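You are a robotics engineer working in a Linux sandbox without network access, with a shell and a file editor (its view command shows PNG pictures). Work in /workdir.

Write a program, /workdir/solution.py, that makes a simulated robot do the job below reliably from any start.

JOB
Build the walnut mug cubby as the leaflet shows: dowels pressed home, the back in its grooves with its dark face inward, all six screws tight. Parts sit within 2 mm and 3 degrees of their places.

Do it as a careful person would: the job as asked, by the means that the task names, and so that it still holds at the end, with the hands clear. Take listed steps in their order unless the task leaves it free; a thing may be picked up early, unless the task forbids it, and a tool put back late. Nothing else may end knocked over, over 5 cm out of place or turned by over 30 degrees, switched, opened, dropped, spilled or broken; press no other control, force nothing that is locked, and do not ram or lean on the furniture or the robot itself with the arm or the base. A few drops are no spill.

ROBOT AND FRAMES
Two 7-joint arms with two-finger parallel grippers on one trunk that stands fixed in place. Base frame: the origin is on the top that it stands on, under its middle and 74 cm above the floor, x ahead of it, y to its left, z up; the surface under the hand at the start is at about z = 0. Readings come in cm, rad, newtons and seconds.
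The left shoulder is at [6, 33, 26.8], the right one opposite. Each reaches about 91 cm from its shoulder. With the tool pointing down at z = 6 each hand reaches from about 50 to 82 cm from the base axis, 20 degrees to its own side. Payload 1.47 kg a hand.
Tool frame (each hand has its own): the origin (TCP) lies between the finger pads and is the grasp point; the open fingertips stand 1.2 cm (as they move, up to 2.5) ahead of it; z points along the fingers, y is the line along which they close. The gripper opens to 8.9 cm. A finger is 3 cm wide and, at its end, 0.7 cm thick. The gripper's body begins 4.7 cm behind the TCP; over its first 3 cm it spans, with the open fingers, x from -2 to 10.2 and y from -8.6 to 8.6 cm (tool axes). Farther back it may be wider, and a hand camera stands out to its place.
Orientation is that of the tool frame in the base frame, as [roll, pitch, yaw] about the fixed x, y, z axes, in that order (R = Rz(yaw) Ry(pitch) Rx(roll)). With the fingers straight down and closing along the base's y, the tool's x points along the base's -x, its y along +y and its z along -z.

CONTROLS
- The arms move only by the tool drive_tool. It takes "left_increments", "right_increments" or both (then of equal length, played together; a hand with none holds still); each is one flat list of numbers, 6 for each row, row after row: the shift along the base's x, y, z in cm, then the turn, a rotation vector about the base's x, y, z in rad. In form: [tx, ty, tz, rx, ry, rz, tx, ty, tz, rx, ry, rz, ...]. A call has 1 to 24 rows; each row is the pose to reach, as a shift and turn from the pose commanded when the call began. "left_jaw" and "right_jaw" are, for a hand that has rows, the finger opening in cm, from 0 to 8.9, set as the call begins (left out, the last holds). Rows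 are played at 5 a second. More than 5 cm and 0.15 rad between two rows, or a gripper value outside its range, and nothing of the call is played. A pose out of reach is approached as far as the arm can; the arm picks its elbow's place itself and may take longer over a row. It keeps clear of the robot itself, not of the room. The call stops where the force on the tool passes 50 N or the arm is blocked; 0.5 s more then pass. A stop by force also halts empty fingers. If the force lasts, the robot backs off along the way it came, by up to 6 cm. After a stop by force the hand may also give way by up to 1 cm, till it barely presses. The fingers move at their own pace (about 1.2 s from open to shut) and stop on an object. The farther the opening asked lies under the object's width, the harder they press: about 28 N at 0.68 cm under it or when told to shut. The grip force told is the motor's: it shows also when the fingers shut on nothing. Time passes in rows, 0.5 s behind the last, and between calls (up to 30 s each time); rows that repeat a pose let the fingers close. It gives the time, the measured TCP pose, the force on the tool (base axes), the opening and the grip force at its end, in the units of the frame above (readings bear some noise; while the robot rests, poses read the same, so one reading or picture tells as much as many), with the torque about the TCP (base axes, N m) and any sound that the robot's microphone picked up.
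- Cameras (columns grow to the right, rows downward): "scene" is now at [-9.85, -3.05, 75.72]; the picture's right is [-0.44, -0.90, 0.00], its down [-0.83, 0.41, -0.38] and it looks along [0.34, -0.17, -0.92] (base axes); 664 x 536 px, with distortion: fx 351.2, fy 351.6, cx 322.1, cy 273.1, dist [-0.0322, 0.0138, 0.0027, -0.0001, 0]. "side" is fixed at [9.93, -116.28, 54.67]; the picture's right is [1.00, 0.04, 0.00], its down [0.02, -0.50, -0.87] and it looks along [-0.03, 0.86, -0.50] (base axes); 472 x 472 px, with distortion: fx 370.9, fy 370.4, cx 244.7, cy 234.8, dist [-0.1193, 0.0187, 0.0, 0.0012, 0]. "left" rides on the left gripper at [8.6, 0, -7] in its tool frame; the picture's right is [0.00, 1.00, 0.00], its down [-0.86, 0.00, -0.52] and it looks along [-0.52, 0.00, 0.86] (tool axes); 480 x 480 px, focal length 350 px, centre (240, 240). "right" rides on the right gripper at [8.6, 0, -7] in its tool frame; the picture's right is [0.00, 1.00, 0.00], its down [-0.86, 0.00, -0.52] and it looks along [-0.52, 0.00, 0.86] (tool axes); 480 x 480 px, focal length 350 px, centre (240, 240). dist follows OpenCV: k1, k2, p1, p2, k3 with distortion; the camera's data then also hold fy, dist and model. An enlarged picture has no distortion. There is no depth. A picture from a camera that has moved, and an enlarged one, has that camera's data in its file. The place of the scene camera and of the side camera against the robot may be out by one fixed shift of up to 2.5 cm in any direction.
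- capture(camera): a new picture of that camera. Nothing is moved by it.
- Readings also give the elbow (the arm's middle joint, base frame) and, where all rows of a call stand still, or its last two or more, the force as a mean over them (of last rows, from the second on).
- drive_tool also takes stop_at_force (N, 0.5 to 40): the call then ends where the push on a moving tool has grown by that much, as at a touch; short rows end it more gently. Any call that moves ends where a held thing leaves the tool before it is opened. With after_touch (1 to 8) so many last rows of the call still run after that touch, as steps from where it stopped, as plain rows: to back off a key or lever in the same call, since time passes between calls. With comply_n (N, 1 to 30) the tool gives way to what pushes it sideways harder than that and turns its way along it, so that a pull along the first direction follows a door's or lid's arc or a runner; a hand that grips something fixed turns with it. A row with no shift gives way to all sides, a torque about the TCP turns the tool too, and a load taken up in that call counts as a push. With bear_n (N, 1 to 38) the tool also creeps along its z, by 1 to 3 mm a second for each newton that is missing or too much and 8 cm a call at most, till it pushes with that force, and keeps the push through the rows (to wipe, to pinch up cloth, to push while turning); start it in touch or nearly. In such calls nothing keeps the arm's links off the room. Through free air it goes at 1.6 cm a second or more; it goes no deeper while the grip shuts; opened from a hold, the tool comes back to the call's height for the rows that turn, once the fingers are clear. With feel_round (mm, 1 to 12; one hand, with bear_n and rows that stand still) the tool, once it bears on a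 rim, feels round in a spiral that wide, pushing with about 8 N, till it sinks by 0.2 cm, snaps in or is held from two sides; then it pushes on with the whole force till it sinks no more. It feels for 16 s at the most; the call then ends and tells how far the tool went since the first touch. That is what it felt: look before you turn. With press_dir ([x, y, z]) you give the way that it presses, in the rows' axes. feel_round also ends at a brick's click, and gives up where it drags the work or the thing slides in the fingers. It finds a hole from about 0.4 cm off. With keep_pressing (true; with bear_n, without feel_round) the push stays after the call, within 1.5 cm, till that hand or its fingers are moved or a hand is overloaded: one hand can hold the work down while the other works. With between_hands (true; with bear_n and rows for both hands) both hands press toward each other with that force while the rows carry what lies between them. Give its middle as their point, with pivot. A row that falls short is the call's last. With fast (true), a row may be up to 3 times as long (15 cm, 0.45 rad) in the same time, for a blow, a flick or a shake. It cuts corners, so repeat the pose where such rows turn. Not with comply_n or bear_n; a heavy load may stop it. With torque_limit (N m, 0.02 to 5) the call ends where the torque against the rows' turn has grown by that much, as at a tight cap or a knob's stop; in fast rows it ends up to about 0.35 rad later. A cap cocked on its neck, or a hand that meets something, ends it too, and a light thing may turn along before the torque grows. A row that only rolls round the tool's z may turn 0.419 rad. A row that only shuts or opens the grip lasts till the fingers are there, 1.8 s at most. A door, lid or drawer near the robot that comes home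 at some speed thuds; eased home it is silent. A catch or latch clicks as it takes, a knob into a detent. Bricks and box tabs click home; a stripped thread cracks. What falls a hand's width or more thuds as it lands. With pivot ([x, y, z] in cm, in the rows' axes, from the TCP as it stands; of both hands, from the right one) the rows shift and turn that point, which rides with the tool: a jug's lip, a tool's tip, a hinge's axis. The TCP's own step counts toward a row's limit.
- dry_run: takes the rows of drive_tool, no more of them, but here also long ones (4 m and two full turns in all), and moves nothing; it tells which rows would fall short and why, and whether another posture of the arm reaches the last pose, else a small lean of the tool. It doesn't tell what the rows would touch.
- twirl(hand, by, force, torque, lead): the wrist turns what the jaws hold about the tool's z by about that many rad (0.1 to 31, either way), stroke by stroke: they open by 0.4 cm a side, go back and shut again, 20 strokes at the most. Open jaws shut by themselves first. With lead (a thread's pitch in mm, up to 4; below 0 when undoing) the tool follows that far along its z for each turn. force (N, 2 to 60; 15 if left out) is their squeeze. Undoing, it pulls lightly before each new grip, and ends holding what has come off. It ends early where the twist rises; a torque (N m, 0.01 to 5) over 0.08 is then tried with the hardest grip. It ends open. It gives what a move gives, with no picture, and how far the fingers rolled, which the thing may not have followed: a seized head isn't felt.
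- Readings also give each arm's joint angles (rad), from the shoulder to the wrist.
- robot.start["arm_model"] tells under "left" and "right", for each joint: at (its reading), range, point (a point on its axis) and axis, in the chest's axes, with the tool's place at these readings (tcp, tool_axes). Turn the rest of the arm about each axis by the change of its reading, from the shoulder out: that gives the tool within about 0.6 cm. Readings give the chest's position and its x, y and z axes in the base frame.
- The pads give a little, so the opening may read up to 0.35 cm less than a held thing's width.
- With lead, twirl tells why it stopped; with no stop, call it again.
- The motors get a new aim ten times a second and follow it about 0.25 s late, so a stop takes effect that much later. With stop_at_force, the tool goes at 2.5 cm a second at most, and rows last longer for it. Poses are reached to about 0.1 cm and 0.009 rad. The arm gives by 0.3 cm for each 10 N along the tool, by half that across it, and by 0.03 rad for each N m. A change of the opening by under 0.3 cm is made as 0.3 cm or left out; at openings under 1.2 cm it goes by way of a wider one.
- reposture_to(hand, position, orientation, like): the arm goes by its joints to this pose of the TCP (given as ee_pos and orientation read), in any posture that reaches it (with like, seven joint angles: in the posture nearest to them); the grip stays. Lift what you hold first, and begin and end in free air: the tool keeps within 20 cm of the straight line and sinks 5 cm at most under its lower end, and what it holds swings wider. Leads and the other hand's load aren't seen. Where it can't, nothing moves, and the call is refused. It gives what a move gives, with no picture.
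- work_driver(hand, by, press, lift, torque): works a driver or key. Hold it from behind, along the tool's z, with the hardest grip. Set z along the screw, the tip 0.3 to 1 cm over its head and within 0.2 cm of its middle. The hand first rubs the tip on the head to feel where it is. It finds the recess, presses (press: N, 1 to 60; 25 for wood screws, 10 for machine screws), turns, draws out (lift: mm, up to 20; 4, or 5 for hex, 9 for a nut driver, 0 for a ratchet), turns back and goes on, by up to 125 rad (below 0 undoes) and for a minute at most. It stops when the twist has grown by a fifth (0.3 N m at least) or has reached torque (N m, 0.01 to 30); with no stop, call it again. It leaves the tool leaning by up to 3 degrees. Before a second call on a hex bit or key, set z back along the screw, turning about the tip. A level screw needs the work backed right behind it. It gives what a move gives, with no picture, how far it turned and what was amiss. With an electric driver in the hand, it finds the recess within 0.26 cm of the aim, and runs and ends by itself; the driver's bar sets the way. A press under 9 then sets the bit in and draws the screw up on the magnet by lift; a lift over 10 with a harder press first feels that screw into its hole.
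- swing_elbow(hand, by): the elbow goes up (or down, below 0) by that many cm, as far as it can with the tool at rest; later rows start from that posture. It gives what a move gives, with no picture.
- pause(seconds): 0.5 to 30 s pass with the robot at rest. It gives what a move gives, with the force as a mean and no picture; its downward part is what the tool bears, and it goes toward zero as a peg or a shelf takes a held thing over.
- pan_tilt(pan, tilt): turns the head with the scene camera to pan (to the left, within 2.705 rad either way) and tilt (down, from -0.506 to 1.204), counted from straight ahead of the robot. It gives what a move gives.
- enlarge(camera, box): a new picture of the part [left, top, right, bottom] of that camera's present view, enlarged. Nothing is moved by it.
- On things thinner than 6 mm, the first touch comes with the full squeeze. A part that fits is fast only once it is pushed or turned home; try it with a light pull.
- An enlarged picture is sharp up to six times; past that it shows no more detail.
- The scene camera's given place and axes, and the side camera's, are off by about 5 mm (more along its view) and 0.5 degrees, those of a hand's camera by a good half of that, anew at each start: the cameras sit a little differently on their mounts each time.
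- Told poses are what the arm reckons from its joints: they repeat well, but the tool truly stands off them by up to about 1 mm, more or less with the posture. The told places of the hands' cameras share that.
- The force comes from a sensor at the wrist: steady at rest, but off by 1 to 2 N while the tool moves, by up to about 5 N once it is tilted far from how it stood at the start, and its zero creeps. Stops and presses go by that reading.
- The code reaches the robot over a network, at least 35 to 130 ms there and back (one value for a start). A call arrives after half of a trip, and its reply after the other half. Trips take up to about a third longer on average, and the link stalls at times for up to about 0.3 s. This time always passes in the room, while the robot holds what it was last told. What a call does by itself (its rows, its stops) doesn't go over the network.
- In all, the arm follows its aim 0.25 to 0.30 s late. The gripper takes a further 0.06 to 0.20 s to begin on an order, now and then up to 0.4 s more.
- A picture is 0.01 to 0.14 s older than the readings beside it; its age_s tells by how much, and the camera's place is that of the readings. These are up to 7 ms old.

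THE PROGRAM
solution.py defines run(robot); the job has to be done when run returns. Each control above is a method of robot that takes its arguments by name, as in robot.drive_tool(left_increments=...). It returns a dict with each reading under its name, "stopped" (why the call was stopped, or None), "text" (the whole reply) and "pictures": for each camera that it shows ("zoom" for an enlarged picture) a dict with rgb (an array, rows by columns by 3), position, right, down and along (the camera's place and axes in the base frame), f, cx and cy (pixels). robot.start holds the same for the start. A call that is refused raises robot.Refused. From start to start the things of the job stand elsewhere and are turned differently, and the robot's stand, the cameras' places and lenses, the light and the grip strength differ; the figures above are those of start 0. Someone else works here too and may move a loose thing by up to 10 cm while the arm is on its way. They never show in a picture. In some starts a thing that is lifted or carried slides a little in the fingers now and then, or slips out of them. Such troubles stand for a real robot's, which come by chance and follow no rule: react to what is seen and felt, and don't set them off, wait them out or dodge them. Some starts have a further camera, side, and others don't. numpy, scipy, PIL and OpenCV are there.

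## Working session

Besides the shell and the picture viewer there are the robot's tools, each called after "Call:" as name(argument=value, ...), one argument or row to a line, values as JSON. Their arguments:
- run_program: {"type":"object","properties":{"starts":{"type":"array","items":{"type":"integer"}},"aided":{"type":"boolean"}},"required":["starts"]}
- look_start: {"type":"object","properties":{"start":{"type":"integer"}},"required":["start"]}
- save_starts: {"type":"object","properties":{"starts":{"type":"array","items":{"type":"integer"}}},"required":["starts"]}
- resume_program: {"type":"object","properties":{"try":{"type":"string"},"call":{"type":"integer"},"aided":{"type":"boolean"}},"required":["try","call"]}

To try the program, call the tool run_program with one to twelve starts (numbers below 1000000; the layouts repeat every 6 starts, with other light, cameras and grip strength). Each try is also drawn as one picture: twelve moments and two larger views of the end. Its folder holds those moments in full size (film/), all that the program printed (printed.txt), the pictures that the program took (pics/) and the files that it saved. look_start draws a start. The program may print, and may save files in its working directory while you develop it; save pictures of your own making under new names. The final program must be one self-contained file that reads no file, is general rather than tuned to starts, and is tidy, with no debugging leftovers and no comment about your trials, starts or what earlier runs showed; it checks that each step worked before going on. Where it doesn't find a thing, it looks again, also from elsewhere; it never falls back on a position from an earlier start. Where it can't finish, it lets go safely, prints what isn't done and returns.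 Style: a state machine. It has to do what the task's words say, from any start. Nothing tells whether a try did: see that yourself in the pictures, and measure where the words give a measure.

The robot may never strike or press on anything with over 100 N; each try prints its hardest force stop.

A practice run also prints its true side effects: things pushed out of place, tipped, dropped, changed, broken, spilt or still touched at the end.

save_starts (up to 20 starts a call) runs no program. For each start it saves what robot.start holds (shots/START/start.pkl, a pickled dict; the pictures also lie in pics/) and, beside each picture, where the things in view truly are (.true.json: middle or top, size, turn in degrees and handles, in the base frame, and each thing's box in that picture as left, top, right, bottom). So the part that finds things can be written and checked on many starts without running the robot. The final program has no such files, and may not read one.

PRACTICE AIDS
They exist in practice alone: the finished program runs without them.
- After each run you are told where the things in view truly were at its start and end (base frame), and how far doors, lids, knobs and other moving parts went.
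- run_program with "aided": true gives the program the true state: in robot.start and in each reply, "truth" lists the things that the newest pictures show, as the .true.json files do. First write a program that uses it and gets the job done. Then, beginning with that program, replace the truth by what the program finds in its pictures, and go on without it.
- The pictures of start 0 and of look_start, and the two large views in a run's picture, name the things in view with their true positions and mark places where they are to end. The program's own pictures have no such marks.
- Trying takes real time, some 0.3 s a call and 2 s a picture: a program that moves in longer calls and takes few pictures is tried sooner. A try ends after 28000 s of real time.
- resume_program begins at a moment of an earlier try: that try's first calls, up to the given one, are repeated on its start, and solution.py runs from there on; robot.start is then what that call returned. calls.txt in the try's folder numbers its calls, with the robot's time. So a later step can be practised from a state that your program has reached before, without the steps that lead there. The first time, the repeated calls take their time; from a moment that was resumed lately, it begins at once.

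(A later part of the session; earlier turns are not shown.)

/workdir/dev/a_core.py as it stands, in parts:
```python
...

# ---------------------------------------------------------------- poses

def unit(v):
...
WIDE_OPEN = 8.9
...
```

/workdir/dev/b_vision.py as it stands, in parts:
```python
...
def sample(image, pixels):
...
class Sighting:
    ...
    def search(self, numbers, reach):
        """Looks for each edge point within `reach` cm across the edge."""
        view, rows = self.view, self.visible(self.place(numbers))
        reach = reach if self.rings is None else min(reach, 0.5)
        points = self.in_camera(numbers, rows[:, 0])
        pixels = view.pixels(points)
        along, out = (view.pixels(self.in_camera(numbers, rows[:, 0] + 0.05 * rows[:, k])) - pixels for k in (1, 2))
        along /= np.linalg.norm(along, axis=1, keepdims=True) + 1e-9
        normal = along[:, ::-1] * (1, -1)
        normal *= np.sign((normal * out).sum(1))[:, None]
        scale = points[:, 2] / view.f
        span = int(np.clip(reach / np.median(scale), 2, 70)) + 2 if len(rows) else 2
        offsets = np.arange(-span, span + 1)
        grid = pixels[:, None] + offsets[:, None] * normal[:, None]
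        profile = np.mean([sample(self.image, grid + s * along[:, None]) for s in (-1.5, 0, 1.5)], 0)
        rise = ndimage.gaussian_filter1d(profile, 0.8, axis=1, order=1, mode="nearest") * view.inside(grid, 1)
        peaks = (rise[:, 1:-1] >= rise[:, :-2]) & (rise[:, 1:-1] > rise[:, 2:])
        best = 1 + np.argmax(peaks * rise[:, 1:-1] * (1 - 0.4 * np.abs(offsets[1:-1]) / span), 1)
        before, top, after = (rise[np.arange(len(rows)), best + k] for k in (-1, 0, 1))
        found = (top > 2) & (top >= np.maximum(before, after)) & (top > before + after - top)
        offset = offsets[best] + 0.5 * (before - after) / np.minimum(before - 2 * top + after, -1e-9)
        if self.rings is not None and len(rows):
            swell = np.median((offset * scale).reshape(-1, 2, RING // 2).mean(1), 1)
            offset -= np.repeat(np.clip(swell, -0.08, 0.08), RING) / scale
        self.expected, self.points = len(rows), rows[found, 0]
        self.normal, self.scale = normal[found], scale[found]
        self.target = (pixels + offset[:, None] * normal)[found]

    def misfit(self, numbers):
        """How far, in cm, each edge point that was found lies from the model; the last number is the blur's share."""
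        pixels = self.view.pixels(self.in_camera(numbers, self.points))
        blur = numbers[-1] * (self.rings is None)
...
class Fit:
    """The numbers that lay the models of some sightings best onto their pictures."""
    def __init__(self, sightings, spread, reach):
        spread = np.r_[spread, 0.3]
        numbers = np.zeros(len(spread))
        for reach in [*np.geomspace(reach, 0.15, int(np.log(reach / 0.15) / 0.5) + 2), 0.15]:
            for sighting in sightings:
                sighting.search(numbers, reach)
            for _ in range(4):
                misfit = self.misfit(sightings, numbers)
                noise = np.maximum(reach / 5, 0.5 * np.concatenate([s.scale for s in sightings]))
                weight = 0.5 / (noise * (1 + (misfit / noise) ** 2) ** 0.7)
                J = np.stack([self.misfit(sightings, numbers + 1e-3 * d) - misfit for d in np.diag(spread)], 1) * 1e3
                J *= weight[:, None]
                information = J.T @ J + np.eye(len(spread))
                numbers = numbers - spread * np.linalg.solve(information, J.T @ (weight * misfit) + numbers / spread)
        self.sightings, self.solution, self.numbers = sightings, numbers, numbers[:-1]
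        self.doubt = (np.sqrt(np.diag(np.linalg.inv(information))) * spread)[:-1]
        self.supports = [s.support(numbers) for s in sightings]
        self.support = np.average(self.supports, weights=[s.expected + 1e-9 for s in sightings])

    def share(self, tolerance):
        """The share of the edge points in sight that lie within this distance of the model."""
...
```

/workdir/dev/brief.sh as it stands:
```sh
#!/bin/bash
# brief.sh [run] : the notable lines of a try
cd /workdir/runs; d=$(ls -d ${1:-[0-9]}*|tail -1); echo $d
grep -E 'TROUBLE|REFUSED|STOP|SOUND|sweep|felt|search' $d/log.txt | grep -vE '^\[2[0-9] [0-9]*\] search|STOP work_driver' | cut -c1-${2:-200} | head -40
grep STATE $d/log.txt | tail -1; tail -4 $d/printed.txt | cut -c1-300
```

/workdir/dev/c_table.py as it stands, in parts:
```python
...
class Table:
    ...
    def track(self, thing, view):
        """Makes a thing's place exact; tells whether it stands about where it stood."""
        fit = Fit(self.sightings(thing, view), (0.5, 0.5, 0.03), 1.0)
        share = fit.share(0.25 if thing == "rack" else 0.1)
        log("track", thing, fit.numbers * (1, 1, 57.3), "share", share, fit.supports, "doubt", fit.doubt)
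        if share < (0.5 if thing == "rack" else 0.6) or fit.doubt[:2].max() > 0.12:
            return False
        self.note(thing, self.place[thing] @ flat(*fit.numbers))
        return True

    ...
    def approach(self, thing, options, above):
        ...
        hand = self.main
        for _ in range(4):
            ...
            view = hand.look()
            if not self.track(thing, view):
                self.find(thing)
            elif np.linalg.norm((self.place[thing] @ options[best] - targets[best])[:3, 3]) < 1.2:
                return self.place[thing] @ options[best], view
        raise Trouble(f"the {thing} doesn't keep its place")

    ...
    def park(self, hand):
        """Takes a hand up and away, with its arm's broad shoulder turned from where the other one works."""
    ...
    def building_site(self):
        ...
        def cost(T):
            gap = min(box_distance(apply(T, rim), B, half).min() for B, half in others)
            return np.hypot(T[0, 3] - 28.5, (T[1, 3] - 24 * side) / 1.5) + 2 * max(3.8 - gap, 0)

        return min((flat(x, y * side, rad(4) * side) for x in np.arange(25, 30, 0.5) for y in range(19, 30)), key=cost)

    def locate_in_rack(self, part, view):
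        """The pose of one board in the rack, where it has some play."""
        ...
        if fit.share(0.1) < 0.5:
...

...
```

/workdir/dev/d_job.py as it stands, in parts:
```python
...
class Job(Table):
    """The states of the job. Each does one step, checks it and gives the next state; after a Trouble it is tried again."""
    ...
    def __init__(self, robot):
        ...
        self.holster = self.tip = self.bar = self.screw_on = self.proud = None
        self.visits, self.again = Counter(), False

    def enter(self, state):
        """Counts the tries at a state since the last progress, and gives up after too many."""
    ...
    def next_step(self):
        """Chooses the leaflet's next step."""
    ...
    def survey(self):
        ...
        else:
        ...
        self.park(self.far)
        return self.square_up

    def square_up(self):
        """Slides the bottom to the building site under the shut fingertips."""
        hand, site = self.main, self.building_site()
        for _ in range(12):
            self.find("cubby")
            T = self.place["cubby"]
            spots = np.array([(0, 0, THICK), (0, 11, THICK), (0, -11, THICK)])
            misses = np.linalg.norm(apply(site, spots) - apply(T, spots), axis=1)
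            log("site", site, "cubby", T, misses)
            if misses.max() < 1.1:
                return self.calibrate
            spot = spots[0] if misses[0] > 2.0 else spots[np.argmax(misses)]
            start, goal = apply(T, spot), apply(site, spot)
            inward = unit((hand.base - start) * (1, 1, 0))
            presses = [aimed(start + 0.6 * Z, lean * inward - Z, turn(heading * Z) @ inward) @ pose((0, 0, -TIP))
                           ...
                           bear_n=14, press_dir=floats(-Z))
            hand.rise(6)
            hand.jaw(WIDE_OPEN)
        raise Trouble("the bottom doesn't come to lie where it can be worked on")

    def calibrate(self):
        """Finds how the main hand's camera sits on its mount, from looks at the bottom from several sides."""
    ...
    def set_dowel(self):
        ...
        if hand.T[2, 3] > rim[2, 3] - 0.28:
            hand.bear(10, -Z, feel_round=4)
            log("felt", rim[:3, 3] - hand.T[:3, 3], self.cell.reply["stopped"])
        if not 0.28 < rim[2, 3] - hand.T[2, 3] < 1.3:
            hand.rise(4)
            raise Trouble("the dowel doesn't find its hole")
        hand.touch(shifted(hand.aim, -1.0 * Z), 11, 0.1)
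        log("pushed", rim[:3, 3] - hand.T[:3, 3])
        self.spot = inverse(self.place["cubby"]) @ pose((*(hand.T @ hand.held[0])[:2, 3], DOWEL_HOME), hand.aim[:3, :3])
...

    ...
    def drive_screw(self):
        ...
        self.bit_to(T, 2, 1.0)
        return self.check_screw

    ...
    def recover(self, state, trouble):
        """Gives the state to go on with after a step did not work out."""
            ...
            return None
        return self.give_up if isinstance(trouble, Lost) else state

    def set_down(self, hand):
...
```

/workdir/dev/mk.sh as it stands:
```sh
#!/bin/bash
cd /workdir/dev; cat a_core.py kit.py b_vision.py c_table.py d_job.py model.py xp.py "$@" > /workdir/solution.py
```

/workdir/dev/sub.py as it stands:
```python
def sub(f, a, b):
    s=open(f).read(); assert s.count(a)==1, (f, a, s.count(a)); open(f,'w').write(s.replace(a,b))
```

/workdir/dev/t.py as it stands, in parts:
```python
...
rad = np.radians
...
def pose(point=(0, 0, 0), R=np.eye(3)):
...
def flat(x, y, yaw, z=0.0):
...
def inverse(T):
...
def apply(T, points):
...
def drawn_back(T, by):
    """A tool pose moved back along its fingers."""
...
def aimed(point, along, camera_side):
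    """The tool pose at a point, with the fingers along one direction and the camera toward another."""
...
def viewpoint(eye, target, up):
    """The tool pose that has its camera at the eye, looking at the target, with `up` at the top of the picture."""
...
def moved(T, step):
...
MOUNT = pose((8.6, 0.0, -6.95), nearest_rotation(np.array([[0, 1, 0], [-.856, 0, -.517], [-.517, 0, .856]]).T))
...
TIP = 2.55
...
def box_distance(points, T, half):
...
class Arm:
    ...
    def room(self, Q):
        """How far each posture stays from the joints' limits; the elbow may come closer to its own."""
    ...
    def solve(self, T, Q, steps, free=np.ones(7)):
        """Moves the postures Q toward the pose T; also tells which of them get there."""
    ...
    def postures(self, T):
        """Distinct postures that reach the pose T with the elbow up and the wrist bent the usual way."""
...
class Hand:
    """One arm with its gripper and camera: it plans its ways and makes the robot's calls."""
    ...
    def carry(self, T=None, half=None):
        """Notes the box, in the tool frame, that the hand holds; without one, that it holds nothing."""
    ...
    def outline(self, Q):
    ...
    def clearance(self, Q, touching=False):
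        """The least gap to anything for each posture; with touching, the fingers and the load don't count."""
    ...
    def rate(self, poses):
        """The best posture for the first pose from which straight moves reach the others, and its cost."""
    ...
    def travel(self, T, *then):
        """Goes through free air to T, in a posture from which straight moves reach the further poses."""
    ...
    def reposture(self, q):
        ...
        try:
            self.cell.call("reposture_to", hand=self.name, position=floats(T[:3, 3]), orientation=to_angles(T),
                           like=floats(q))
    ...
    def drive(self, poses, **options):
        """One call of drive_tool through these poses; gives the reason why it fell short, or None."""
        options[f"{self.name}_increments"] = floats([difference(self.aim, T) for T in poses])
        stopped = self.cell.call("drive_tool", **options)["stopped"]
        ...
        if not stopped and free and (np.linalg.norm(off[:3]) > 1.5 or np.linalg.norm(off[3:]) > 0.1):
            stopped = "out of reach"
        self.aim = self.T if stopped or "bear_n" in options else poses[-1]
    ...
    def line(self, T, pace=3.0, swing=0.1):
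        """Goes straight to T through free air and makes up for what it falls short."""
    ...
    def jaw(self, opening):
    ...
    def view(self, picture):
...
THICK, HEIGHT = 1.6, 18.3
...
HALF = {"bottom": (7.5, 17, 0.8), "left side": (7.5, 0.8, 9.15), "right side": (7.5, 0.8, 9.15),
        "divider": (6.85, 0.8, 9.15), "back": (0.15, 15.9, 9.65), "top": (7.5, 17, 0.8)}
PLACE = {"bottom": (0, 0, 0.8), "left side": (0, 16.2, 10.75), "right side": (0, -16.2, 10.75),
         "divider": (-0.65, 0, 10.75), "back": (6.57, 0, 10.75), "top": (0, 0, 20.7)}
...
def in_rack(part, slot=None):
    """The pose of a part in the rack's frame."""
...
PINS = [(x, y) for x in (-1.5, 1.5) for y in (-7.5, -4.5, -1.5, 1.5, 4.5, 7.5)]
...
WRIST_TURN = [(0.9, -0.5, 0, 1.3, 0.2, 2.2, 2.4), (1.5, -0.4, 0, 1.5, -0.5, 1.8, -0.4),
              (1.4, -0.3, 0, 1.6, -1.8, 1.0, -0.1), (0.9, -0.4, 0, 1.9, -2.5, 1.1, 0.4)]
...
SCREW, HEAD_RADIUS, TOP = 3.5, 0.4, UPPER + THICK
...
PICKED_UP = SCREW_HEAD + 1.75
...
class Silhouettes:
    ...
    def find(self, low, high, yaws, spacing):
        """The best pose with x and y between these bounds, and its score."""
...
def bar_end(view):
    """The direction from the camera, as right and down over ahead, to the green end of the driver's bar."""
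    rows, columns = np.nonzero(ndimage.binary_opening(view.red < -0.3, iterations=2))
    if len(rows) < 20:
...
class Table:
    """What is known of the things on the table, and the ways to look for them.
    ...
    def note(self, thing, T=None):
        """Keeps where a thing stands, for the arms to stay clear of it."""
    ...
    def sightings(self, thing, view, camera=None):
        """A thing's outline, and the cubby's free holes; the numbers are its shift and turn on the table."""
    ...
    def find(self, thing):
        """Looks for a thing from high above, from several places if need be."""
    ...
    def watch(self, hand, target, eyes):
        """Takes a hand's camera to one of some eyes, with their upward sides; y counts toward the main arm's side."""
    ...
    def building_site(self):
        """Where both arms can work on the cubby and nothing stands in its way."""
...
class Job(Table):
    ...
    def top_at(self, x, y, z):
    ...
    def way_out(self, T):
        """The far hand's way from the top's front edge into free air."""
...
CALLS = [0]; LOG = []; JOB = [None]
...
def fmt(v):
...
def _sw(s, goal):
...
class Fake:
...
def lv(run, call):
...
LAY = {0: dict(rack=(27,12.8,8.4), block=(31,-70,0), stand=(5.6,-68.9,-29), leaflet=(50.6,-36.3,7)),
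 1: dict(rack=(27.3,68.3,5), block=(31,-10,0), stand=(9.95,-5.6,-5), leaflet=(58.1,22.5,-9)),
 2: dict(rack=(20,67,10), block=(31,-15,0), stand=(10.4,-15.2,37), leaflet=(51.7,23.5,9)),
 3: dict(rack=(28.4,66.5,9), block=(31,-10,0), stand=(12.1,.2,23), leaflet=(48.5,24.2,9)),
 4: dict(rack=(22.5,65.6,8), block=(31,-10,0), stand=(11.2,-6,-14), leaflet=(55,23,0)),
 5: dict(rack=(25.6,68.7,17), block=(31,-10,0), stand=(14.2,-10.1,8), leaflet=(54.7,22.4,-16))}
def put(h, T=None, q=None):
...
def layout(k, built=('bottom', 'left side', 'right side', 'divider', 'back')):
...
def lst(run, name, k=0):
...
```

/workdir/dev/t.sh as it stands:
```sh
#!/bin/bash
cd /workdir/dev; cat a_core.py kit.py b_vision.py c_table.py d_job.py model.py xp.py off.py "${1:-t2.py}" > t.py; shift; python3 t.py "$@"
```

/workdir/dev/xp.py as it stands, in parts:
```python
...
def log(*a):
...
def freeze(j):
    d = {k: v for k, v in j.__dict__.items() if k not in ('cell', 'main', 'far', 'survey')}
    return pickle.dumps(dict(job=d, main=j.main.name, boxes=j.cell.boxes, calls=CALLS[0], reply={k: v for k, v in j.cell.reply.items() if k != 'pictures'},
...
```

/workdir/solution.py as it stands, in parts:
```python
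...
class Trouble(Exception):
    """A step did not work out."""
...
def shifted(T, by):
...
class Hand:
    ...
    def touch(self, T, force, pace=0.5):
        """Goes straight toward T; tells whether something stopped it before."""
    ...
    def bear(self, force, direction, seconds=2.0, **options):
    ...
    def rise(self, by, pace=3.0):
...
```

```bash
cd /workdir/dev; python - <<'E'
from sub import sub
sub('b_vision.py','''        self.target = (pixels + offset[:, None] * normal)[found]
''','''        self.target = (pixels + offset[:, None] * normal)[found]
        inner, outer = (sample(view.red, self.target + k * self.normal) for k in (-2, 0.5))
        shaded = (outer > 0.5 * inner) & (self.rings is None)  # more wood lies beyond: a narrow face in the shade
        self.trust = np.where(shaded & (shaded.sum() < 0.6 * len(shaded)), 0.15, 1)
''')
sub('b_vision.py','''                weight = 0.5 / (noise * (1 + (misfit / noise) ** 2) ** 0.7)
''','''                weight = 0.5 * np.concatenate([s.trust for s in sightings]) / (noise * (1 + (misfit / noise) ** 2) ** 0.7)
''')
E
cat > t2.py <<'E'
data=[]
for run,c,T,truth,pts in pickle.load(open('/tmp/data.pkl','rb')):
    v,j=lv(run,c); j.place['cubby']=T; data.append((run,c,v,j,truth,pts))
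for both in (1,2):
    errs=[]; sh=[]; db=[]
    for run,c,v,j,truth,pts in data:
        T=j.place['cubby']; s=j.sightings('cubby',v)[:both]
        f=Fit(s,(0.5,0.5,0.03),1.0); sh.append(f.share(.1)); db.append(f.doubt[:2].max())
        errs.append(np.linalg.norm(apply(flat(*f.numbers),pts)-truth,axis=1).mean())
    errs=np.array(errs); print(errs.mean().round(3),np.percentile(errs,[50,90,100]),np.percentile(sh,[0,10,50]),max(db),[(data[k][0],data[k][1]) for k in np.argsort(-errs)[:4]],[(data[k][0],data[k][1]) for k in np.argsort(sh)[:4]])
E
time ./t.sh t2.py; grep -h "track" ../runs/057*/log.txt | awk '{for(i=1;i<=NF;i++) if($i=="share") print $4, $(i+1)}' | sort -k2 -n | head -20
```

```text
0.05 [0.042 0.087 0.117] [0.557 0.752 0.969] 0.08742277410392525 [('055', 615), ('055', 60), ('055', 359), ('057', 817)] [('055', 240), ('057', 774), ('056', 287), ('057', 817)]
0.027 [0.023 0.045 0.111] [0.639 0.746 0.968] 0.06132679336298843 [('055', 615), ('055', 634), ('055', 647), ('059', 136)] [('057', 774), ('055', 240), ('056', 287), ('057', 817)]
cubby 0.068
cubby 0.0858
rack 0.453
rack 0.458
rack 0.464
rack 0.475
rack 0.528
rack 0.6
rack 0.614
rack 0.615
cubby 0.639
rack 0.685
cubby 0.743
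cubby 0.752
rack 0.783
cubby 0.791
cubby 0.835
rack 0.835
rack 0.845
rack 0.865
real	0m13.157s
user	0m12.686s
sys	0m0.692s
```

```bash
cd /workdir/dev; python - <<'E'
from sub import sub
sub('c_table.py','''        if share < (0.5 if thing == "rack" else 0.6) or fit.doubt[:2].max() > 0.12:''','''        if share < 0.5 or fit.doubt[:2].max() > 0.15:''')
sub('d_job.py','''        if not 0.28 < rim[2, 3] - hand.T[2, 3] < 1.3:
            hand.rise(4)
            raise Trouble("the dowel doesn't find its hole")
        hand.touch(shifted(hand.aim, -1.0 * Z), 11, 0.1)
''','''        if hand.T[2, 3] > rim[2, 3] - 0.28 or np.linalg.norm((hand.T - rim)[:2, 3]) > 0.7:
            hand.rise(4)
            raise Trouble("the dowel doesn't find its hole")
        if hand.T[2, 3] > rim[2, 3] - 1.0:
            hand.touch(shifted(hand.aim, (rim[2, 3] - 1.4 - hand.T[2, 3]) * Z), 11, 0.1)
''')
sub('d_job.py','''hand.bear(10, -Z, feel_round=4)''','''hand.bear(8, -Z, feel_round=4)''')
E
./mk.sh; python -m py_compile ../solution.py && echo ok
```

```text
ok
```

Call:
run_program(
  starts=[15],
)

```text
start 15: the program ran to its end; ended at 400 s after 255 calls; force stops 0; side effects: none; picture: runs/060_start15/film.png
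truly, at the start (base frame, cm): cubby bottom middle [21.6, 31.3, 0.8], turned -94.0 degrees; cubby side middle [27.6, 71.5, 8.3], turned 9.0 degrees; cubby side middle [29.3, 60.6, 8.3], turned 9.0 degrees; cubby divider middle [28.5, 66.0, 7.7], turned 9.0 degrees; cubby back middle [30.2, 55.4, 10.5], turned 9.0 degrees; cubby top middle [26.7, 77.4, 8.3], turned 9.0 degrees; wooden dowel middle [12.5, -4.5, 3.0], turned -67.0 degrees; wooden dowel middle [13.7, -7.3, 3.0], turned -67.0 degrees; cross screwdriver middle [31.0, -5.9, 10.1], turned -90.0 degrees; electric cross screwdriver middle [30.9, -14.3, 15.9], turned -90.0 degrees; leaflet middle [48.5, 24.2, 13.3], turned -81.0 degrees; way bar (green end pushed in: it drives in; red: o middle [30.4, -14.3, 10.8], slid to 0.5 (shut -0.5, open 0.5); tool block middle [31.0, -10.0, 3.5], turned -90.0 degrees; board holder middle [28.4, 66.5, 2.0], turned -81.0 degrees; screw stand middle [12.1, 0.2, 1.6], turned -67.0 degrees
truly, at the end (base frame, cm): cubby bottom middle [27.7, 23.2, 0.8], turned -88.0 degrees; cubby side middle [48.2, -11.0, 0.8], turned 135.0 degrees; cubby side middle [29.3, 60.6, 8.3], turned 9.0 degrees; cubby divider middle [28.5, 66.0, 7.7], turned 9.0 degrees; cubby back middle [30.2, 55.4, 10.5], turned 9.0 degrees; cubby top middle [26.7, 77.4, 8.3], turned 9.0 degrees; wooden dowel middle [22.4, 39.2, 2.0], turned -57.0 degrees; wooden dowel middle [30.6, 39.5, 2.0], turned -28.0 degrees; wood screw middle [10.2, 1.0, 2.3], turned -67.0 degrees; wood screw middle [11.4, -1.7, 2.3], turned -67.0 degrees; wooden dowel middle [12.5, -4.5, 3.0], turned -67.0 degrees; wooden dowel middle [13.7, -7.3, 3.0], turned -67.0 degrees; wood screw middle [10.6, 7.7, 2.3], turned -67.0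 degrees; wood screw middle [11.8, 5.0, 2.3], turned -67.0 degrees; wooden dowel middle [12.9, 2.2, 3.0], turned -67.0 degrees; wooden dowel middle [14.1, -0.6, 3.0], turned -67.0 degrees
truly, parts that move: way bar (green end pushed in: it drives in; red: o slides from -5 (shut) to 5 (open) mm: 5 at the start, 5 to 5 on the way, 5 at the end
set_upright: the left hand can't reach its place
set_upright: the left hand can't reach its place
set_upright: the left hand can't reach its place
set_upright: the left hand can't reach its place
Not done: 4 dowels, 6 screws, parts ['left side', 'right side', 'divider', 'back', 'top']
```

```bash
cd /workdir/dev; ./brief.sh
```

```text
060_start15
[33 43] search rack (28.12 66.41 0.00 | 8.79) 0.864
[33 43] search cubby (21.50 31.00 0.00 | -3.85) 0.923
[33 43] search driver (30.94 -13.91 0.00 | 0.00) 0.556
[33 43] search block (31.22 -10.19 0.00 | 0.00) 0.826
[33 43] search stand (12.16 0.31 0.00 | 22.65) 0.739
[33 43] search leaflet (49.25 24.38 0.00 | 8.84) 0.467
[60 95] search cubby (27.25 22.97 0.00 | -2.31) 0.927
[242 370] TROUBLE set_upright the left hand can't reach its place None
[243 371] TROUBLE set_upright the left hand can't reach its place None
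[244 372] TROUBLE set_upright the left hand can't reach its place None
[245 373] TROUBLE set_upright the left hand can't reach its place None
[245 373] STATE set_upright left side [ 3.5 16.2  1.6] real 196
set_upright: the left hand can't reach its place
set_upright: the left hand can't reach its place
set_upright: the left hand can't reach its place
Not done: 4 dowels, 6 screws, parts ['left side', 'right side', 'divider', 'back', 'top']
```

```bash
cd /workdir/dev; cat > t2.py <<'E'
j=lst('060','set_upright',1); hand=j.main; seat=pose(PLACE[j.part]); print(j.place['cubby'][:2,3], j.place['leaflet'][:2,3])
def why(hand,T):
    Q=hand.arm.postures(T); print('n',len(Q))
    for q in Q[:2]:
        P,r=hand.outline([q]); P=P[0]
        for name,boxes in j.cell.boxes.items():
            d=np.min([box_distance(P[hand.arm.column:],B,np.array(h))-r[hand.arm.column:] for B,h in boxes],0)
            if d.min()<3: print('  ',name,d.min().round(1),d.argmin()+hand.arm.column,len(hand.arm.ball_radii),P[d.argmin()+hand.arm.column])
        print(q,hand.clearance([q]),hand.clearance([q],True))
aside = shifted(seat, (2.2, 4.0 * (np.sign(seat[1, 3]) or hand.side), 0))
T=j.place['cubby']@aside@inverse(hand.held[0])
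why(hand,drawn_back(T,4)); why(hand,T)
E
./t.sh t2.py
```

```text
[27.843 23.113] [49.25  24.375]
n 3
   leaflet -0.7 88 26 [36.159 43.542  6.4  ]
[-0.407 -0.765  0.     2.689 -0.005  1.217 -0.377] [-0.661] [4.095]
   leaflet -0.7 88 26 [36.159 43.542  6.4  ]
[-0.893 -0.834  0.4    2.678  0.302  1.268 -0.68 ] [-0.661] [4.095]
n 3
   cubby 2.3 40 26 [22.761 43.174  2.4  ]
   leaflet -0.7 88 26 [36.156 43.561  2.4  ]
[-0.408 -0.729  0.     2.785 -0.005  1.084 -0.377] [-0.661] [2.325]
   cubby 2.3 72 26 [31.691 43.432  2.4  ]
   leaflet -0.7 88 26 [36.156 43.561  2.4  ]
[-0.839 -0.787  0.4    2.775  0.305  1.128 -0.654] [-0.661] [2.325]
```

```bash
cd /workdir/dev; python - <<'E'
from sub import sub
sub('d_job.py','''        aside = shifted(seat, (2.2, 4.0 * (np.sign(seat[1, 3]) or hand.side), 0))
''','''        aside = shifted(seat, (2.2, 4 * hand.side, 0) if part == "divider" else (0, 4 * np.sign(seat[1, 3]), 0))
''')
E
cat > dry.py <<'E'
# kinematic dry run of the whole job: ./t.sh dry.py LAYOUT [dx dy dyaw]
K=int(sys.argv[1]); DX,DY,DA=[float(a) for a in sys.argv[2:5]] or (0,0,0)
VERB=os.environ.get('V')
START={0:None}
truth=[t for t in __import__('json').load(open(glob.glob(f'/workdir/shots/{K}/pics/*scene.true.json')[0]))]
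class Kin(Fake):
    pass
Hand.look=_look; Job.enter=_enter; Job.__init__=_init
j=JOB[0]=Job(Fake(K)); c=j.cell; c.reply=dict(c.reply); c.reply['stopped']=None
STATE=['']; WORST={}
def note_gap(h,q):
    if SWEEP[0]:
        g=h.clearance([q])[0]
        if g<WORST.get(STATE[0],(9,))[0]: WORST[STATE[0]]=(round(g,1),h.name)
SWEEP=[False]; NREP=[0]; ROWS=[0]
def call(name,**a):
    c.reply['stopped']=None; CALLS[0]+=1
    if name=='reposture_to':
        h=next(h for h in c.hands if h.name==a['hand']); put(h,q=np.array(a['like'])); NREP[0]+=1
    if name=='drive_tool':
        h=next(h for h in c.hands if h.name+'_increments' in a); aim=h.aim; q=h.q
        if h.name+'_jaw' in a: c.reply[h.name+'_opening']=a[h.name+'_jaw']
        for r in np.reshape(a[h.name+'_increments'],(-1,6)):
            Q,ok=h.arm.solve(moved(aim,r),[q],6); q=Q[0]; note_gap(h,q); ROWS[0]+=1
            if not ok[0]: c.reply['stopped']='out of reach'; print('   !! out of reach',STATE[0],h.name,q.round(2)); break
        put(h,q=q); h.aim=aim
    return c.reply
c.call=call
def sweep(s,goal):
    SWEEP[0]=True
    try: return _sw(s,goal)
    finally: SWEEP[0]=False
Hand.sweep=sweep
class V:
    def __init__(s,h): s.tool=h.T; s.T=s.told=h.T@MOUNT; s.picture=None; s.grey=None
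Hand.look=lambda s,*a,**k: V(s)
Hand.view=lambda s,p: None
def table_colour(v): return np.ones(3)
def grasp(s,w): c.reply[s.name+'_opening']=w; return True
Hand.grasp=grasp
_touch=Hand.touch; SINK=[0]
def touch(s,T,force,pace=.5):
    if STATE[0]=='set_upright' and force==9:
        SINK[0]+=1; T=shifted(T,(1.9 if SINK[0]%2 else 1.7)*Z)
    _touch(s,T,force,pace); return STATE[0]=='square_up'
Hand.touch=touch
L=LAY[K]; B0={0:(20,-30,0)}
def search(s,thing,views,near=None,within=0):
    if thing in L: x,y,a=L[thing]; s.note(thing,flat(x,y,rad(a)))
    if thing=='driver': s.note('driver',flat(L['block'][0],L['block'][1]-4.2,0))
    if thing=='cubby':
        t=next(t for t in truth if 'bottom' in t['name']); s.note('cubby',flat(*t['centre'][:2],rad(t['yaw']+90)))
    return True
Table.search=search
SQ=[0]
def track(s,thing,view):
    if STATE[0]=='square_up':
        SQ[0]+=1; site=s.building_site()
        if SQ[0]==2: s.note('cubby',site@flat(0,0,0.15))
        if SQ[0]==3: s.note('cubby',site@flat(0,0,-0.15))
        if SQ[0]>=4: s.note('cubby',site)
    return True
Table.track=track
def calibrate(s):
    hand,T=s.main,s.place['cubby']@flat(DX,DY,rad(DA)); s.note('cubby',T); print('cubby',fmt(T))
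    for eye, up in (((0, 0, 36), X), ((13, 0, 30), X), ((3, 17, 30), Y), ((3, -17, 30), -Y)):
        hand.travel(viewpoint(apply(T, eye), apply(T, (0, 0, THICK)), up))
    s.find('stand'); s.screws=[PINS[k] for k in (2,3,6,7,10,11)]; s.dowels=[p for p in PINS if p not in s.screws]
    return s.next_step()
Job.calibrate=calibrate
def press_home(s,spot,R,force,sway=None):
    hand,home=s.main,pose(spot,R)@pose((0,0,-TIP)); hand.line(shifted(home,2.6*Z)); hand.jaw(0); hand.line(shifted(home,-.9*Z)); hand.line(shifted(home,3.5*Z)); return True
Job.press_home=press_home
def dowel_slide(*a): return 0
Table.locate_in_rack=lambda s,part,view: s.place['rack']@in_rack(part)
Table.measure_held=lambda s,*a: None
Table.measure_over=lambda s,h,*a: inverse(s.place['cubby'])@h.T@h.held[0]
LT=[0]
def laid(s):
    for eyes in ([((22, 10, 45), X)], [((0, 25, 48), Y), ((4, 25, 48), X)]): s.watch(s.main,(0,0,15),eyes)
    LT[0]+=1; return {1:(.3,.3,0),2:(-.3,-.3,0)}.get(LT[0],(0,0,0))
Table.measure_laid_top=laid
def fd(s): T=s.place['driver']; s.main.travel(viewpoint(T[:3, 3] + 50 * Z, T[:3, 3], X))
Table.find_driver=fd
def bar_end(v): return np.zeros(2)
Job.bit_seen=lambda s,v: s.tip
def spot_offset(*a): return np.zeros(3)
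def screw_head(*a): return np.zeros(3)
def screw_hangs(*a): return STATE[0]!='check_screw'
def work(s,by,**k):
    z=PICKED_UP if by<2 else TOP-.1; s.main.line(shifted(s.main.aim,(z-apply(s.main.T,s.tip)[2])*Z)); return z
Job.work_driver=work
if not VERB: log=lambda *a: a[0] in('sweep','TROUBLE') and print('  ',*[fmt(v) for v in a])
if os.environ.get('HOOK'): exec(open(os.environ['HOOK']).read())
state=j.survey; t0=time.time()
while state:
    state=j.enter(state); STATE[0]=state.__name__; t=time.time()
    if VERB: print(STATE[0],j.part)
    try: nxt=state()
    except Trouble as e: print('  ',j.part,j.hole,end=' '); nxt=j.recover(state,e)
    if time.time()-t>12: print('   slow',STATE[0],j.part,round(time.time()-t))
    state=nxt
print('layout',K,'calls',CALLS[0],'rows',ROWS[0],'repostures',NREP[0],'cpu',round(time.time()-t0),{k:v for k,v in WORST.items() if v[0]<1.0})
E
head -c 600 /workdir/shots/1/pics/000_scene.true.json; echo; time ./t.sh dry.py 3 1.3 0.1 -2
```

```text
{"time_s": 0.0, "things": [{"name": "cubby bottom", "centre": [22.3, 27.4, 0.8], "size": [34.0, 15.0, 1.6], "yaw": -90.0, "tilt": 180, "foot_top_z": [0.0, 1.6], "box": [292, 239, 416, 344]}, {"name": "cubby side", "centre": [26.8, 73.3, 8.3], "size": [18.3, 15.0, 1.6], "yaw": 5.0, "tilt": 90, "foot_top_z": [0.8, 15.8]}, {"name": "cubby side", "centre": [27.8, 62.3, 8.3], "size": [18.3, 15.0, 1.6], "yaw": 5.0, "tilt": 90, "foot_top_z": [0.8, 15.8]}, {"name": "cubby divider", "centre": [27.3, 67.8, 7.7], "size": [18.3, 13.7, 1.6], "yaw": 5.0, "tilt": 90, "foot_top_z": [0.8, 14.5]}, {"name": "cubTraceback (most recent call last):
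  File "/workdir/dev/t.py", line 2158, in <module>
    try: nxt=state()
             ~~~~~^^
  File "/workdir/dev/t.py", line 1268, in survey
    self.search(thing, views, self.place["driver"][:3, 3] if thing == "block" else None, 8.0)
    ~~~~~~~~~~~^^^^^^^^^^^^^^^^^^^^^^^^^^^^^^^^^^^^^^^^^^^^^^^^^^^^^^^^^^^^^^^^^^^^^^^^^^^^^^
  File "/workdir/dev/t.py", line 2111, in search
    t=next(t for t in truth if 'bottom' in t['name']); s.note('cubby',flat(*t['centre'][:2],rad(t['yaw']+90)))
  File "/workdir/dev/t.py", line 2111, in <genexpr>
    t=next(t for t in truth if 'bottom' in t['name']); s.note('cubby',flat(*t['centre'][:2],rad(t['yaw']+90)))
                                           ~^^^^^^^^
TypeError: string indices must be integers, not 'str'

real	0m1.685s
user	0m1.784s
sys	0m0.125s
```

```bash
cd /workdir/dev; python - <<'E'
from sub import sub
sub('dry.py','''truth=[t for t in __import__('json').load(open(glob.glob(f'/workdir/shots/{K}/pics/*scene.true.json')[0]))]''','''truth=[t for f in glob.glob(f'/workdir/shots/{K}/pics/*.true.json') for t in __import__('json').load(open(f))['things']]''')
E
cat > dry.sh <<'E'
#!/bin/bash
# dry.sh "3 1 0 0" "0 0 0 0" ... : kinematic dry runs, two at a time
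cd /workdir/dev; cat a_core.py kit.py b_vision.py c_table.py d_job.py model.py xp.py off.py dry.py > /tmp/dry_all.py
printf '%s\n' "$@" | OMP_NUM_THREADS=1 OPENBLAS_NUM_THREADS=1 xargs -P 2 -I{} sh -c 'python3 /tmp/dry_all.py {} > "/tmp/dry_{}.txt" 2>&1'
for a in "$@"; do echo "== $a"; cut -c1-260 "/tmp/dry_$a.txt" | tail -${N:-25}; done
E
chmod +x dry.sh; time ./dry.sh "3 1.3 0.1 -2" "0 0 0 0"
```

```text
== 3 1.3 0.1 -2
cubby (27.29 23.19 0.00 | 2.00)
The cubby is built.
layout 3 calls 695 rows 3343 repostures 98 cpu 80 {}
== 0 0 0 0
cubby (26.50 -24.00 0.00 | -4.00)
The cubby is built.
layout 0 calls 715 rows 3622 repostures 110 cpu 89 {}
real	1m29.676s
user	2m45.583s
sys	0m3.604s
```

```bash
cd /workdir/dev; time ./dry.sh "1 1 1 3" "2 1 -1 -3" "4 -1 1 -3" "5 -1 -1 3" "3 -1.2 0.5 3" "0 1 1 3" "2 -1 1 3" "0 -1 -1 -3"
```

```text
== 1 1 1 3
cubby (29.43 25.07 0.00 | 7.00)
The cubby is built.
layout 1 calls 639 rows 3366 repostures 78 cpu 84 {'fetch_screw': (np.float64(0.7), 'left')}
== 2 1 -1 -3
cubby (29.57 23.07 0.00 | 1.00)
The cubby is built.
layout 2 calls 657 rows 3479 repostures 80 cpu 96 {}
== 4 -1 1 -3
cubby (27.43 24.93 0.00 | 1.00)
The cubby is built.
layout 4 calls 664 rows 3435 repostures 89 cpu 77 {}
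== 5 -1 -1 3
cubby (27.07 23.93 0.00 | 7.00)
The cubby is built.
layout 5 calls 669 rows 3409 repostures 90 cpu 77 {}
== 3 -1.2 0.5 3
cubby (24.77 23.42 0.00 | 7.00)
   left side (-4.8, 16.2, 1.6) set_dowel: the left hand can't reach its place
   TROUBLE set_dowel the left hand can't reach its place None
   left side (-4.8, 16.2, 1.6) set_dowel: the left hand can't reach its place
   TROUBLE set_dowel the left hand can't reach its place None
   left side (-4.8, 16.2, 1.6) set_dowel: the left hand can't reach its place
   TROUBLE set_dowel the left hand can't reach its place None
   left side (-4.8, 16.2, 1.6) set_dowel: the left hand can't reach its place
   TROUBLE set_dowel the left hand can't reach its place None
Not done: 6 dowels, 6 screws, parts ['left side', 'right side', 'divider', 'back', 'top']
layout 3 calls 99 rows 345 repostures 23 cpu 14 {}
== 0 1 1 3
cubby (27.57 -23.07 0.00 | -1.00)
The cubby is built.
layout 0 calls 708 rows 3658 repostures 102 cpu 89 {}
== 2 -1 1 3
cubby (27.43 24.93 0.00 | 7.00)
The cubby is built.
layout 2 calls 678 rows 3442 repostures 94 cpu 73 {}
== 0 -1 -1 -3
cubby (25.43 -24.93 0.00 | -7.00)
The cubby is built.
layout 0 calls 727 rows 3647 repostures 114 cpu 67 {}
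real	5m20.896s
user	9m26.907s
sys	0m12.315s
```

```bash
cd /workdir/dev; python - <<'E'
from sub import sub
sub('c_table.py','''            return np.hypot(T[0, 3] - 28.5, (T[1, 3] - 24 * side) / 1.5) + 2 * max(3.8 - gap, 0)
''','''            reach = np.linalg.norm(apply(T, (-4.8, 16.2 * side, 0)) - self.main.base)
            return np.hypot(T[0, 3] - 28.5, (T[1, 3] - 24 * side) / 1.5) + 2 * max(3.8 - gap, 0) + 2 * max(16.8 - reach, 0)
''')
sub('c_table.py','''            if not self.track(thing, view):
                self.find(thing)
            elif''','''            if not self.track(thing, view):
                self.find(thing)
                if thing == "cubby" and len(self.built) == 1 and self.off_site()[1].max() > 2:
                    raise Astray("the bottom has been moved")
            elif''')
sub('c_table.py','''    def locate_in_rack(''','''    def off_site(self):
        """The middle and the ends of the bottom's face, and how far each lies from its place on the building site."""
        spots = np.array([(0, 0, THICK), (0, 11, THICK), (0, -11, THICK)])
        return spots, np.linalg.norm(apply(self.building_site(), spots) - apply(self.place["cubby"], spots), axis=1)

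    def locate_in_rack(''')
sub('a_core.py','''# ---------------------------------------------------------------- poses
''','''class Astray(Trouble):
    """The bottom doesn't lie where it can be worked on."""


# ---------------------------------------------------------------- poses
''')
sub('d_job.py','''        hand, site = self.main, self.building_site()
        for _ in range(12):
            self.find("cubby")
            T = self.place["cubby"]
            spots = np.array([(0, 0, THICK), (0, 11, THICK), (0, -11, THICK)])
            misses = np.linalg.norm(apply(site, spots) - apply(T, spots), axis=1)
            log("site", site, "cubby", T, misses)
            if misses.max() < 1.1:
                return self.calibrate
            spot = spots[0] if misses[0] > 2.0 else spots[np.argmax(misses)]
            start, goal = apply(T, spot), apply(site, spot)
''','''        hand = self.far if self.main.held else self.main
        for _ in range(12):
            self.find("cubby")
            spots, misses = self.off_site()
            log("site", self.building_site(), "cubby", self.place["cubby"], misses)
            if misses.max() < 1.1:
                return self.pending
            spot = spots[0] if misses[0] > 2.0 else spots[np.argmax(misses)]
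            start, goal = apply(self.place["cubby"], spot), apply(self.building_site(), spot)
            if hand is self.far:
                self.park(self.main)
''')
sub('d_job.py','''            hand.rise(6)
            hand.jaw(WIDE_OPEN)
''','''            hand.rise(6)
            hand.jaw(WIDE_OPEN)
            if hand is self.far:
                self.park(hand)
''')
sub('d_job.py','''        self.visits, self.again = Counter(), False
''','''        self.visits, self.again, self.pending = Counter(), False, self.calibrate
''')
sub('d_job.py','''        return self.give_up if isinstance(trouble, Lost) else state
''','''        if isinstance(trouble, Astray):
            self.pending = state
            return self.square_up
        return self.give_up if isinstance(trouble, Lost) else state
''')
sub('xp.py','''if k not in ('cell', 'main', 'far', 'survey')}''','''if k not in ('cell', 'main', 'far', 'survey', 'pending')}''')
E
cat > t2.py <<'E'
for k in range(6): print(k,fmt(layout(k).building_site()))
E
./t.sh t2.py;  ./dry.sh "3 -1.2 0 3" "3 1.2 0.5 -2"
```

```text
0 (26.50 -26.00 0.00 | -4.00)
1 (28.50 24.00 0.00 | 4.00)
2 (28.50 24.00 0.00 | 4.00)
3 (25.50 27.00 0.00 | 4.00)
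4 (28.50 24.00 0.00 | 4.00)
5 (28.00 25.00 0.00 | 4.00)
== 3 -1.2 0 3
Traceback (most recent call last):
  File "/tmp/dry_all.py", line 2175, in <module>
    try: nxt=state()
             ~~~~~^^
  File "/tmp/dry_all.py", line 1330, in calibrate
    sightings = [sighting for k, view in enumerate(views) for sighting in self.sightings("cubby", view, camera(k))]
                                                                          ~~~~~~~~~~~~~~^^^^^^^^^^^^^^^^^^^^^^^^^^
  File "/tmp/dry_all.py", line 1059, in sightings
    return [Sighting(view, lambda n: T @ flat(*n[:3]), shapes, hiders, rings, camera=camera)
            ~~~~~~~~^^^^^^^^^^^^^^^^^^^^^^^^^^^^^^^^^^^^^^^^^^^^^^^^^^^^^^^^^^^^^^^^^^^^^^^^
  File "/tmp/dry_all.py", line 848, in __init__
    self.image = image if image is not None else view.unwooden if rings is None else view.grey
                                                 ^^^^^^^^^^^^^
AttributeError: 'V' object has no attribute 'unwooden'
== 3 1.2 0.5 -2
Traceback (most recent call last):
  File "/tmp/dry_all.py", line 2175, in <module>
    try: nxt=state()
             ~~~~~^^
  File "/tmp/dry_all.py", line 1330, in calibrate
    sightings = [sighting for k, view in enumerate(views) for sighting in self.sightings("cubby", view, camera(k))]
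                                                                          ~~~~~~~~~~~~~~^^^^^^^^^^^^^^^^^^^^^^^^^^
  File "/tmp/dry_all.py", line 1059, in sightings
    return [Sighting(view, lambda n: T @ flat(*n[:3]), shapes, hiders, rings, camera=camera)
            ~~~~~~~~^^^^^^^^^^^^^^^^^^^^^^^^^^^^^^^^^^^^^^^^^^^^^^^^^^^^^^^^^^^^^^^^^^^^^^^^
  File "/tmp/dry_all.py", line 848, in __init__
    self.image = image if image is not None else view.unwooden if rings is None else view.grey
                                                 ^^^^^^^^^^^^^
AttributeError: 'V' object has no attribute 'unwooden'
```

```bash
cd /workdir/dev; sed -i 's/^Job.calibrate=calibrate/Job.calibrate=calibrate; j.pending=j.calibrate/' dry.py; ./dry.sh "3 -1.2 0 3" "3 1.2 0.5 -2" "0 -1 -1 -3" "0 1 -1 3"; ./mk.sh
```

```text
== 3 -1.2 0 3
cubby (24.30 26.92 0.00 | 7.00)
The cubby is built.
layout 3 calls 707 rows 3356 repostures 106 cpu 73 {'lay_top': (np.float64(0.6), 'right'), 'true_top': (np.float64(-1.7), 'left')}
== 3 1.2 0.5 -2
cubby (26.66 27.58 0.00 | 2.00)
   top (3.5, 0, 1.6) lay_top: the right hand can't reach its place
   TROUBLE lay_top the right hand can't reach its place None
   top (3.5, 0, 1.6) lay_top: the right hand can't reach its place
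   TROUBLE lay_top the right hand can't reach its place None
   top (3.5, 0, 1.6) lay_top: the right hand can't reach its place
   TROUBLE lay_top the right hand can't reach its place None
   top (3.5, 0, 1.6) lay_top: the right hand can't reach its place
   TROUBLE lay_top the right hand can't reach its place None
Not done: 0 dowels, 6 screws, parts ['top']
layout 3 calls 552 rows 2489 repostures 94 cpu 72 {}
== 0 -1 -1 -3
cubby (25.43 -26.93 0.00 | -7.00)
The cubby is built.
layout 0 calls 706 rows 3649 repostures 106 cpu 75 {}
== 0 1 -1 3
cubby (27.43 -27.07 0.00 | -1.00)
   top (3.5, 0, 1.6) lay_top: the left hand can't reach its place
   TROUBLE lay_top the left hand can't reach its place None
   top (3.5, 0, 1.6) lay_top: the left hand can't reach its place
   TROUBLE lay_top the left hand can't reach its place None
   top (3.5, 0, 1.6) lay_top: the left hand can't reach its place
   TROUBLE lay_top the left hand can't reach its place None
   top (3.5, 0, 1.6) lay_top: the left hand can't reach its place
   TROUBLE lay_top the left hand can't reach its place None
While letting go: the left hand finds no free way
Not done: 0 dowels, 6 screws, parts ['top']
   slow give_up top 14
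layout 0 calls 528 rows 2573 repostures 84 cpu 72 {}
```

```bash
cd /workdir/dev; cat > t2.py <<'E'
j=layout(3); side=1; hand=j.far
grip = aimed((-7.1, -9.3 * side, 0), (np.cos(rad(55)), side * np.sin(rad(55)), 0), -X)
j.cell.reply['right_opening']=1.6
hand.carry(inverse(grip),HALF['top']); put(hand,q=np.array(WRIST_TURN[-1]))
away=np.array((24,8,0)); put(j.main,aimed(j.main.base+away+47*Z,-Z,away))
del j.cell.boxes['leaflet']
for yaw in (1,4,7):
  print('yaw',yaw)
  for x in (24,25.5,27,28.5,30):
    row=[]
    for y in (22,24,25.5,27,28.5):
        j.note('cubby',flat(x,y,rad(yaw))); home=j.top_at(0,0,0)
        row.append(hand.rate([j.top_at(-2.5, -3 * side, 4), j.top_at(0, 0, 2), home, *j.way_out(home)])[1])
    print(x,np.round(row,1))
j.note('cubby',flat(26.66,27.58,rad(2))); home=j.top_at(0,0,0)
def why(hand,T):
    Q=hand.arm.postures(T); print('n',len(Q))
    for q in Q[:4]:
        P,r=hand.outline([q]); P=P[0]
        for name,boxes in j.cell.boxes.items():
            d=np.min([box_distance(P[hand.arm.column:],B,np.array(h))-r[hand.arm.column:] for B,h in boxes],0)
            if d.min()<1: print('  ',name,d.min().round(1),d.argmin()+hand.arm.column,len(hand.arm.ball_radii),P[d.argmin()+hand.arm.column])
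        print(q,hand.clearance([q]),hand.clearance([q],True),hand.arm.room(q[None]))
why(hand,j.top_at(-2.5,-3,4)); why(hand,home); why(hand,j.way_out(home)[0])
E
./t.sh t2.py
```

```text
yaw 1
24 [inf inf inf inf inf]
25.5 [ 1. inf inf inf inf]
27 [0.5 0.7 1.1 inf inf]
28.5 [0.5 0.5 0.5 0.9 2.3]
30 [0.5 0.5 0.5 0.5 0.7]
yaw 4
24 [inf inf inf inf inf]
25.5 [0.9 0.8 0.9 1.1 inf]
27 [0.5 0.5 0.5 0.6 1. ]
28.5 [0.5 0.5 0.5 0.5 0.5]
30 [1.1 0.8 0.7 0.5 0.5]
yaw 7
24 [inf inf inf 1.3 1.3]
25.5 [1.  0.9 0.8 0.7 0.7]
27 [1.1 0.9 0.7 0.6 0.5]
28.5 [2.  1.7 1.5 1.3 1.1]
30 [3.2 2.9 2.2 1.9 1.7]
n 3
   mast 0.0 24 26 [ 4.978 -4.319 24.704]
[ 1.566 -0.146  0.     2.719 -2.491  1.1    1.238] [0.008] [0.008] [0.564]
   mast 0.0 24 26 [ 4.978 -4.319 24.704]
[ 1.963 -0.161 -0.4    2.725 -2.503  1.136  1.193] [0.008] [0.008] [0.551]
   mast -0.1 21 26 [ 3.451 -5.357 32.847]
[ 1.168 -0.157  0.4    2.712 -2.48   1.065  1.282] [-0.099] [-0.099] [0.575]
n 3
   mast -0.3 23 26 [ 5.193 -4.589 20.704]
   cubby -0.7 53 26 [33.834 14.114 20.7  ]
[ 1.506  0.081  0.     2.612 -2.585  1.183  1.339] [-0.7] [-0.285] [0.469]
   mast -0.3 23 26 [ 5.193 -4.589 20.704]
   cubby -0.7 53 26 [33.834 14.114 20.7  ]
[ 1.909  0.089 -0.4    2.608 -2.576  1.165  1.365] [-0.7] [-0.285] [0.478]
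   mast -0.3 23 26 [ 5.193 -4.589 20.704]
   cubby -0.7 53 26 [33.834 14.114 20.7  ]
[ 1.103  0.087  0.4    2.615 -2.594  1.2    1.314] [-0.7] [-0.285] [0.46]
n 3
   mast -0.1 25 26 [ 6.01  -3.331 20.704]
   cubby -0.2 56 26 [21.279 10.842 20.7  ]
[ 1.634 -0.071  0.     2.803 -2.461  1.246  1.318] [-0.2] [-0.115] [0.526]
   mast -0.1 25 26 [ 6.01  -3.331 20.704]
   cubby -0.2 56 26 [21.279 10.842 20.7  ]
[ 2.029 -0.078 -0.4    2.806 -2.47   1.264  1.298] [-0.2] [-0.115] [0.523]
   mast -0.1 25 26 [ 6.01  -3.331 20.704]
   cubby -0.2 58 26 [25.743 10.998 20.7  ]
[ 1.238 -0.075  0.4    2.8   -2.453  1.228  1.338] [-0.2] [-0.115] [0.529]
```

```bash
cd /workdir/dev; python - <<'E'
from sub import sub
sub('c_table.py','''            return np.hypot(T[0, 3] - 28.5, (T[1, 3] - 24 * side) / 1.5) + 2 * max(3.8 - gap, 0) + 2 * max(16.8 - reach, 0)

        return min((flat(x, y * side, rad(4) * side) for x in np.arange(25, 30, 0.5) for y in range(19, 30)), key=cost)
''','''            return np.hypot(T[0, 3] - 28.5, (T[1, 3] - 24 * side) / 1.5) + 2 * max(3.5 - gap, 0) + 2 * max(16.5 - reach, 0)

        sites = [flat(x, y * side, rad(32.5 - x) * side) for x in np.arange(26.5, 30, 0.5) for y in np.arange(20, 28, 0.5)]
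        return min(sites, key=cost)
''')
sub('d_job.py','''        for _ in range(12):
            self.find("cubby")
            spots''','''        for tolerance in np.linspace(0.6, 1.7, 12):
            self.find("cubby")
            spots''')
sub('d_job.py','''misses.max() < 1.1:''','''misses.max() < tolerance:''')
E
cat > t2.py <<'E'
for k in range(6): print(k,fmt(layout(k).building_site()))
E
./t.sh t2.py;  ./dry.sh "3 -0.8 0 1" "3 0.5 0.5 -3" "0 -0.8 -0.5 1" "0 0.5 -0.5 3"
```

```text
0 (27.00 -25.00 0.00 | -5.50)
1 (28.50 24.00 0.00 | 4.00)
2 (28.50 24.00 0.00 | 4.00)
3 (26.50 26.00 0.00 | 6.00)
4 (28.50 24.00 0.00 | 4.00)
5 (28.00 24.00 0.00 | 4.50)
== 3 -0.8 0 1
cubby (25.70 25.92 0.00 | 7.00)
The cubby is built.
layout 3 calls 705 rows 3381 repostures 108 cpu 69 {'true_top': (np.float64(0.5), 'left')}
== 3 0.5 0.5 -3
cubby (26.94 26.55 0.00 | 3.00)
The cubby is built.
layout 3 calls 692 rows 3402 repostures 95 cpu 68 {}
== 0 -0.8 -0.5 1
cubby (26.16 -25.42 0.00 | -4.50)
The cubby is built.
layout 0 calls 706 rows 3631 repostures 103 cpu 88 {}
== 0 0.5 -0.5 3
cubby (27.45 -25.55 0.00 | -2.50)
The cubby is built.
layout 0 calls 702 rows 3652 repostures 97 cpu 81 {}
```

```bash
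cd /workdir/dev; ./mk.sh
```

```text
(no output)
```

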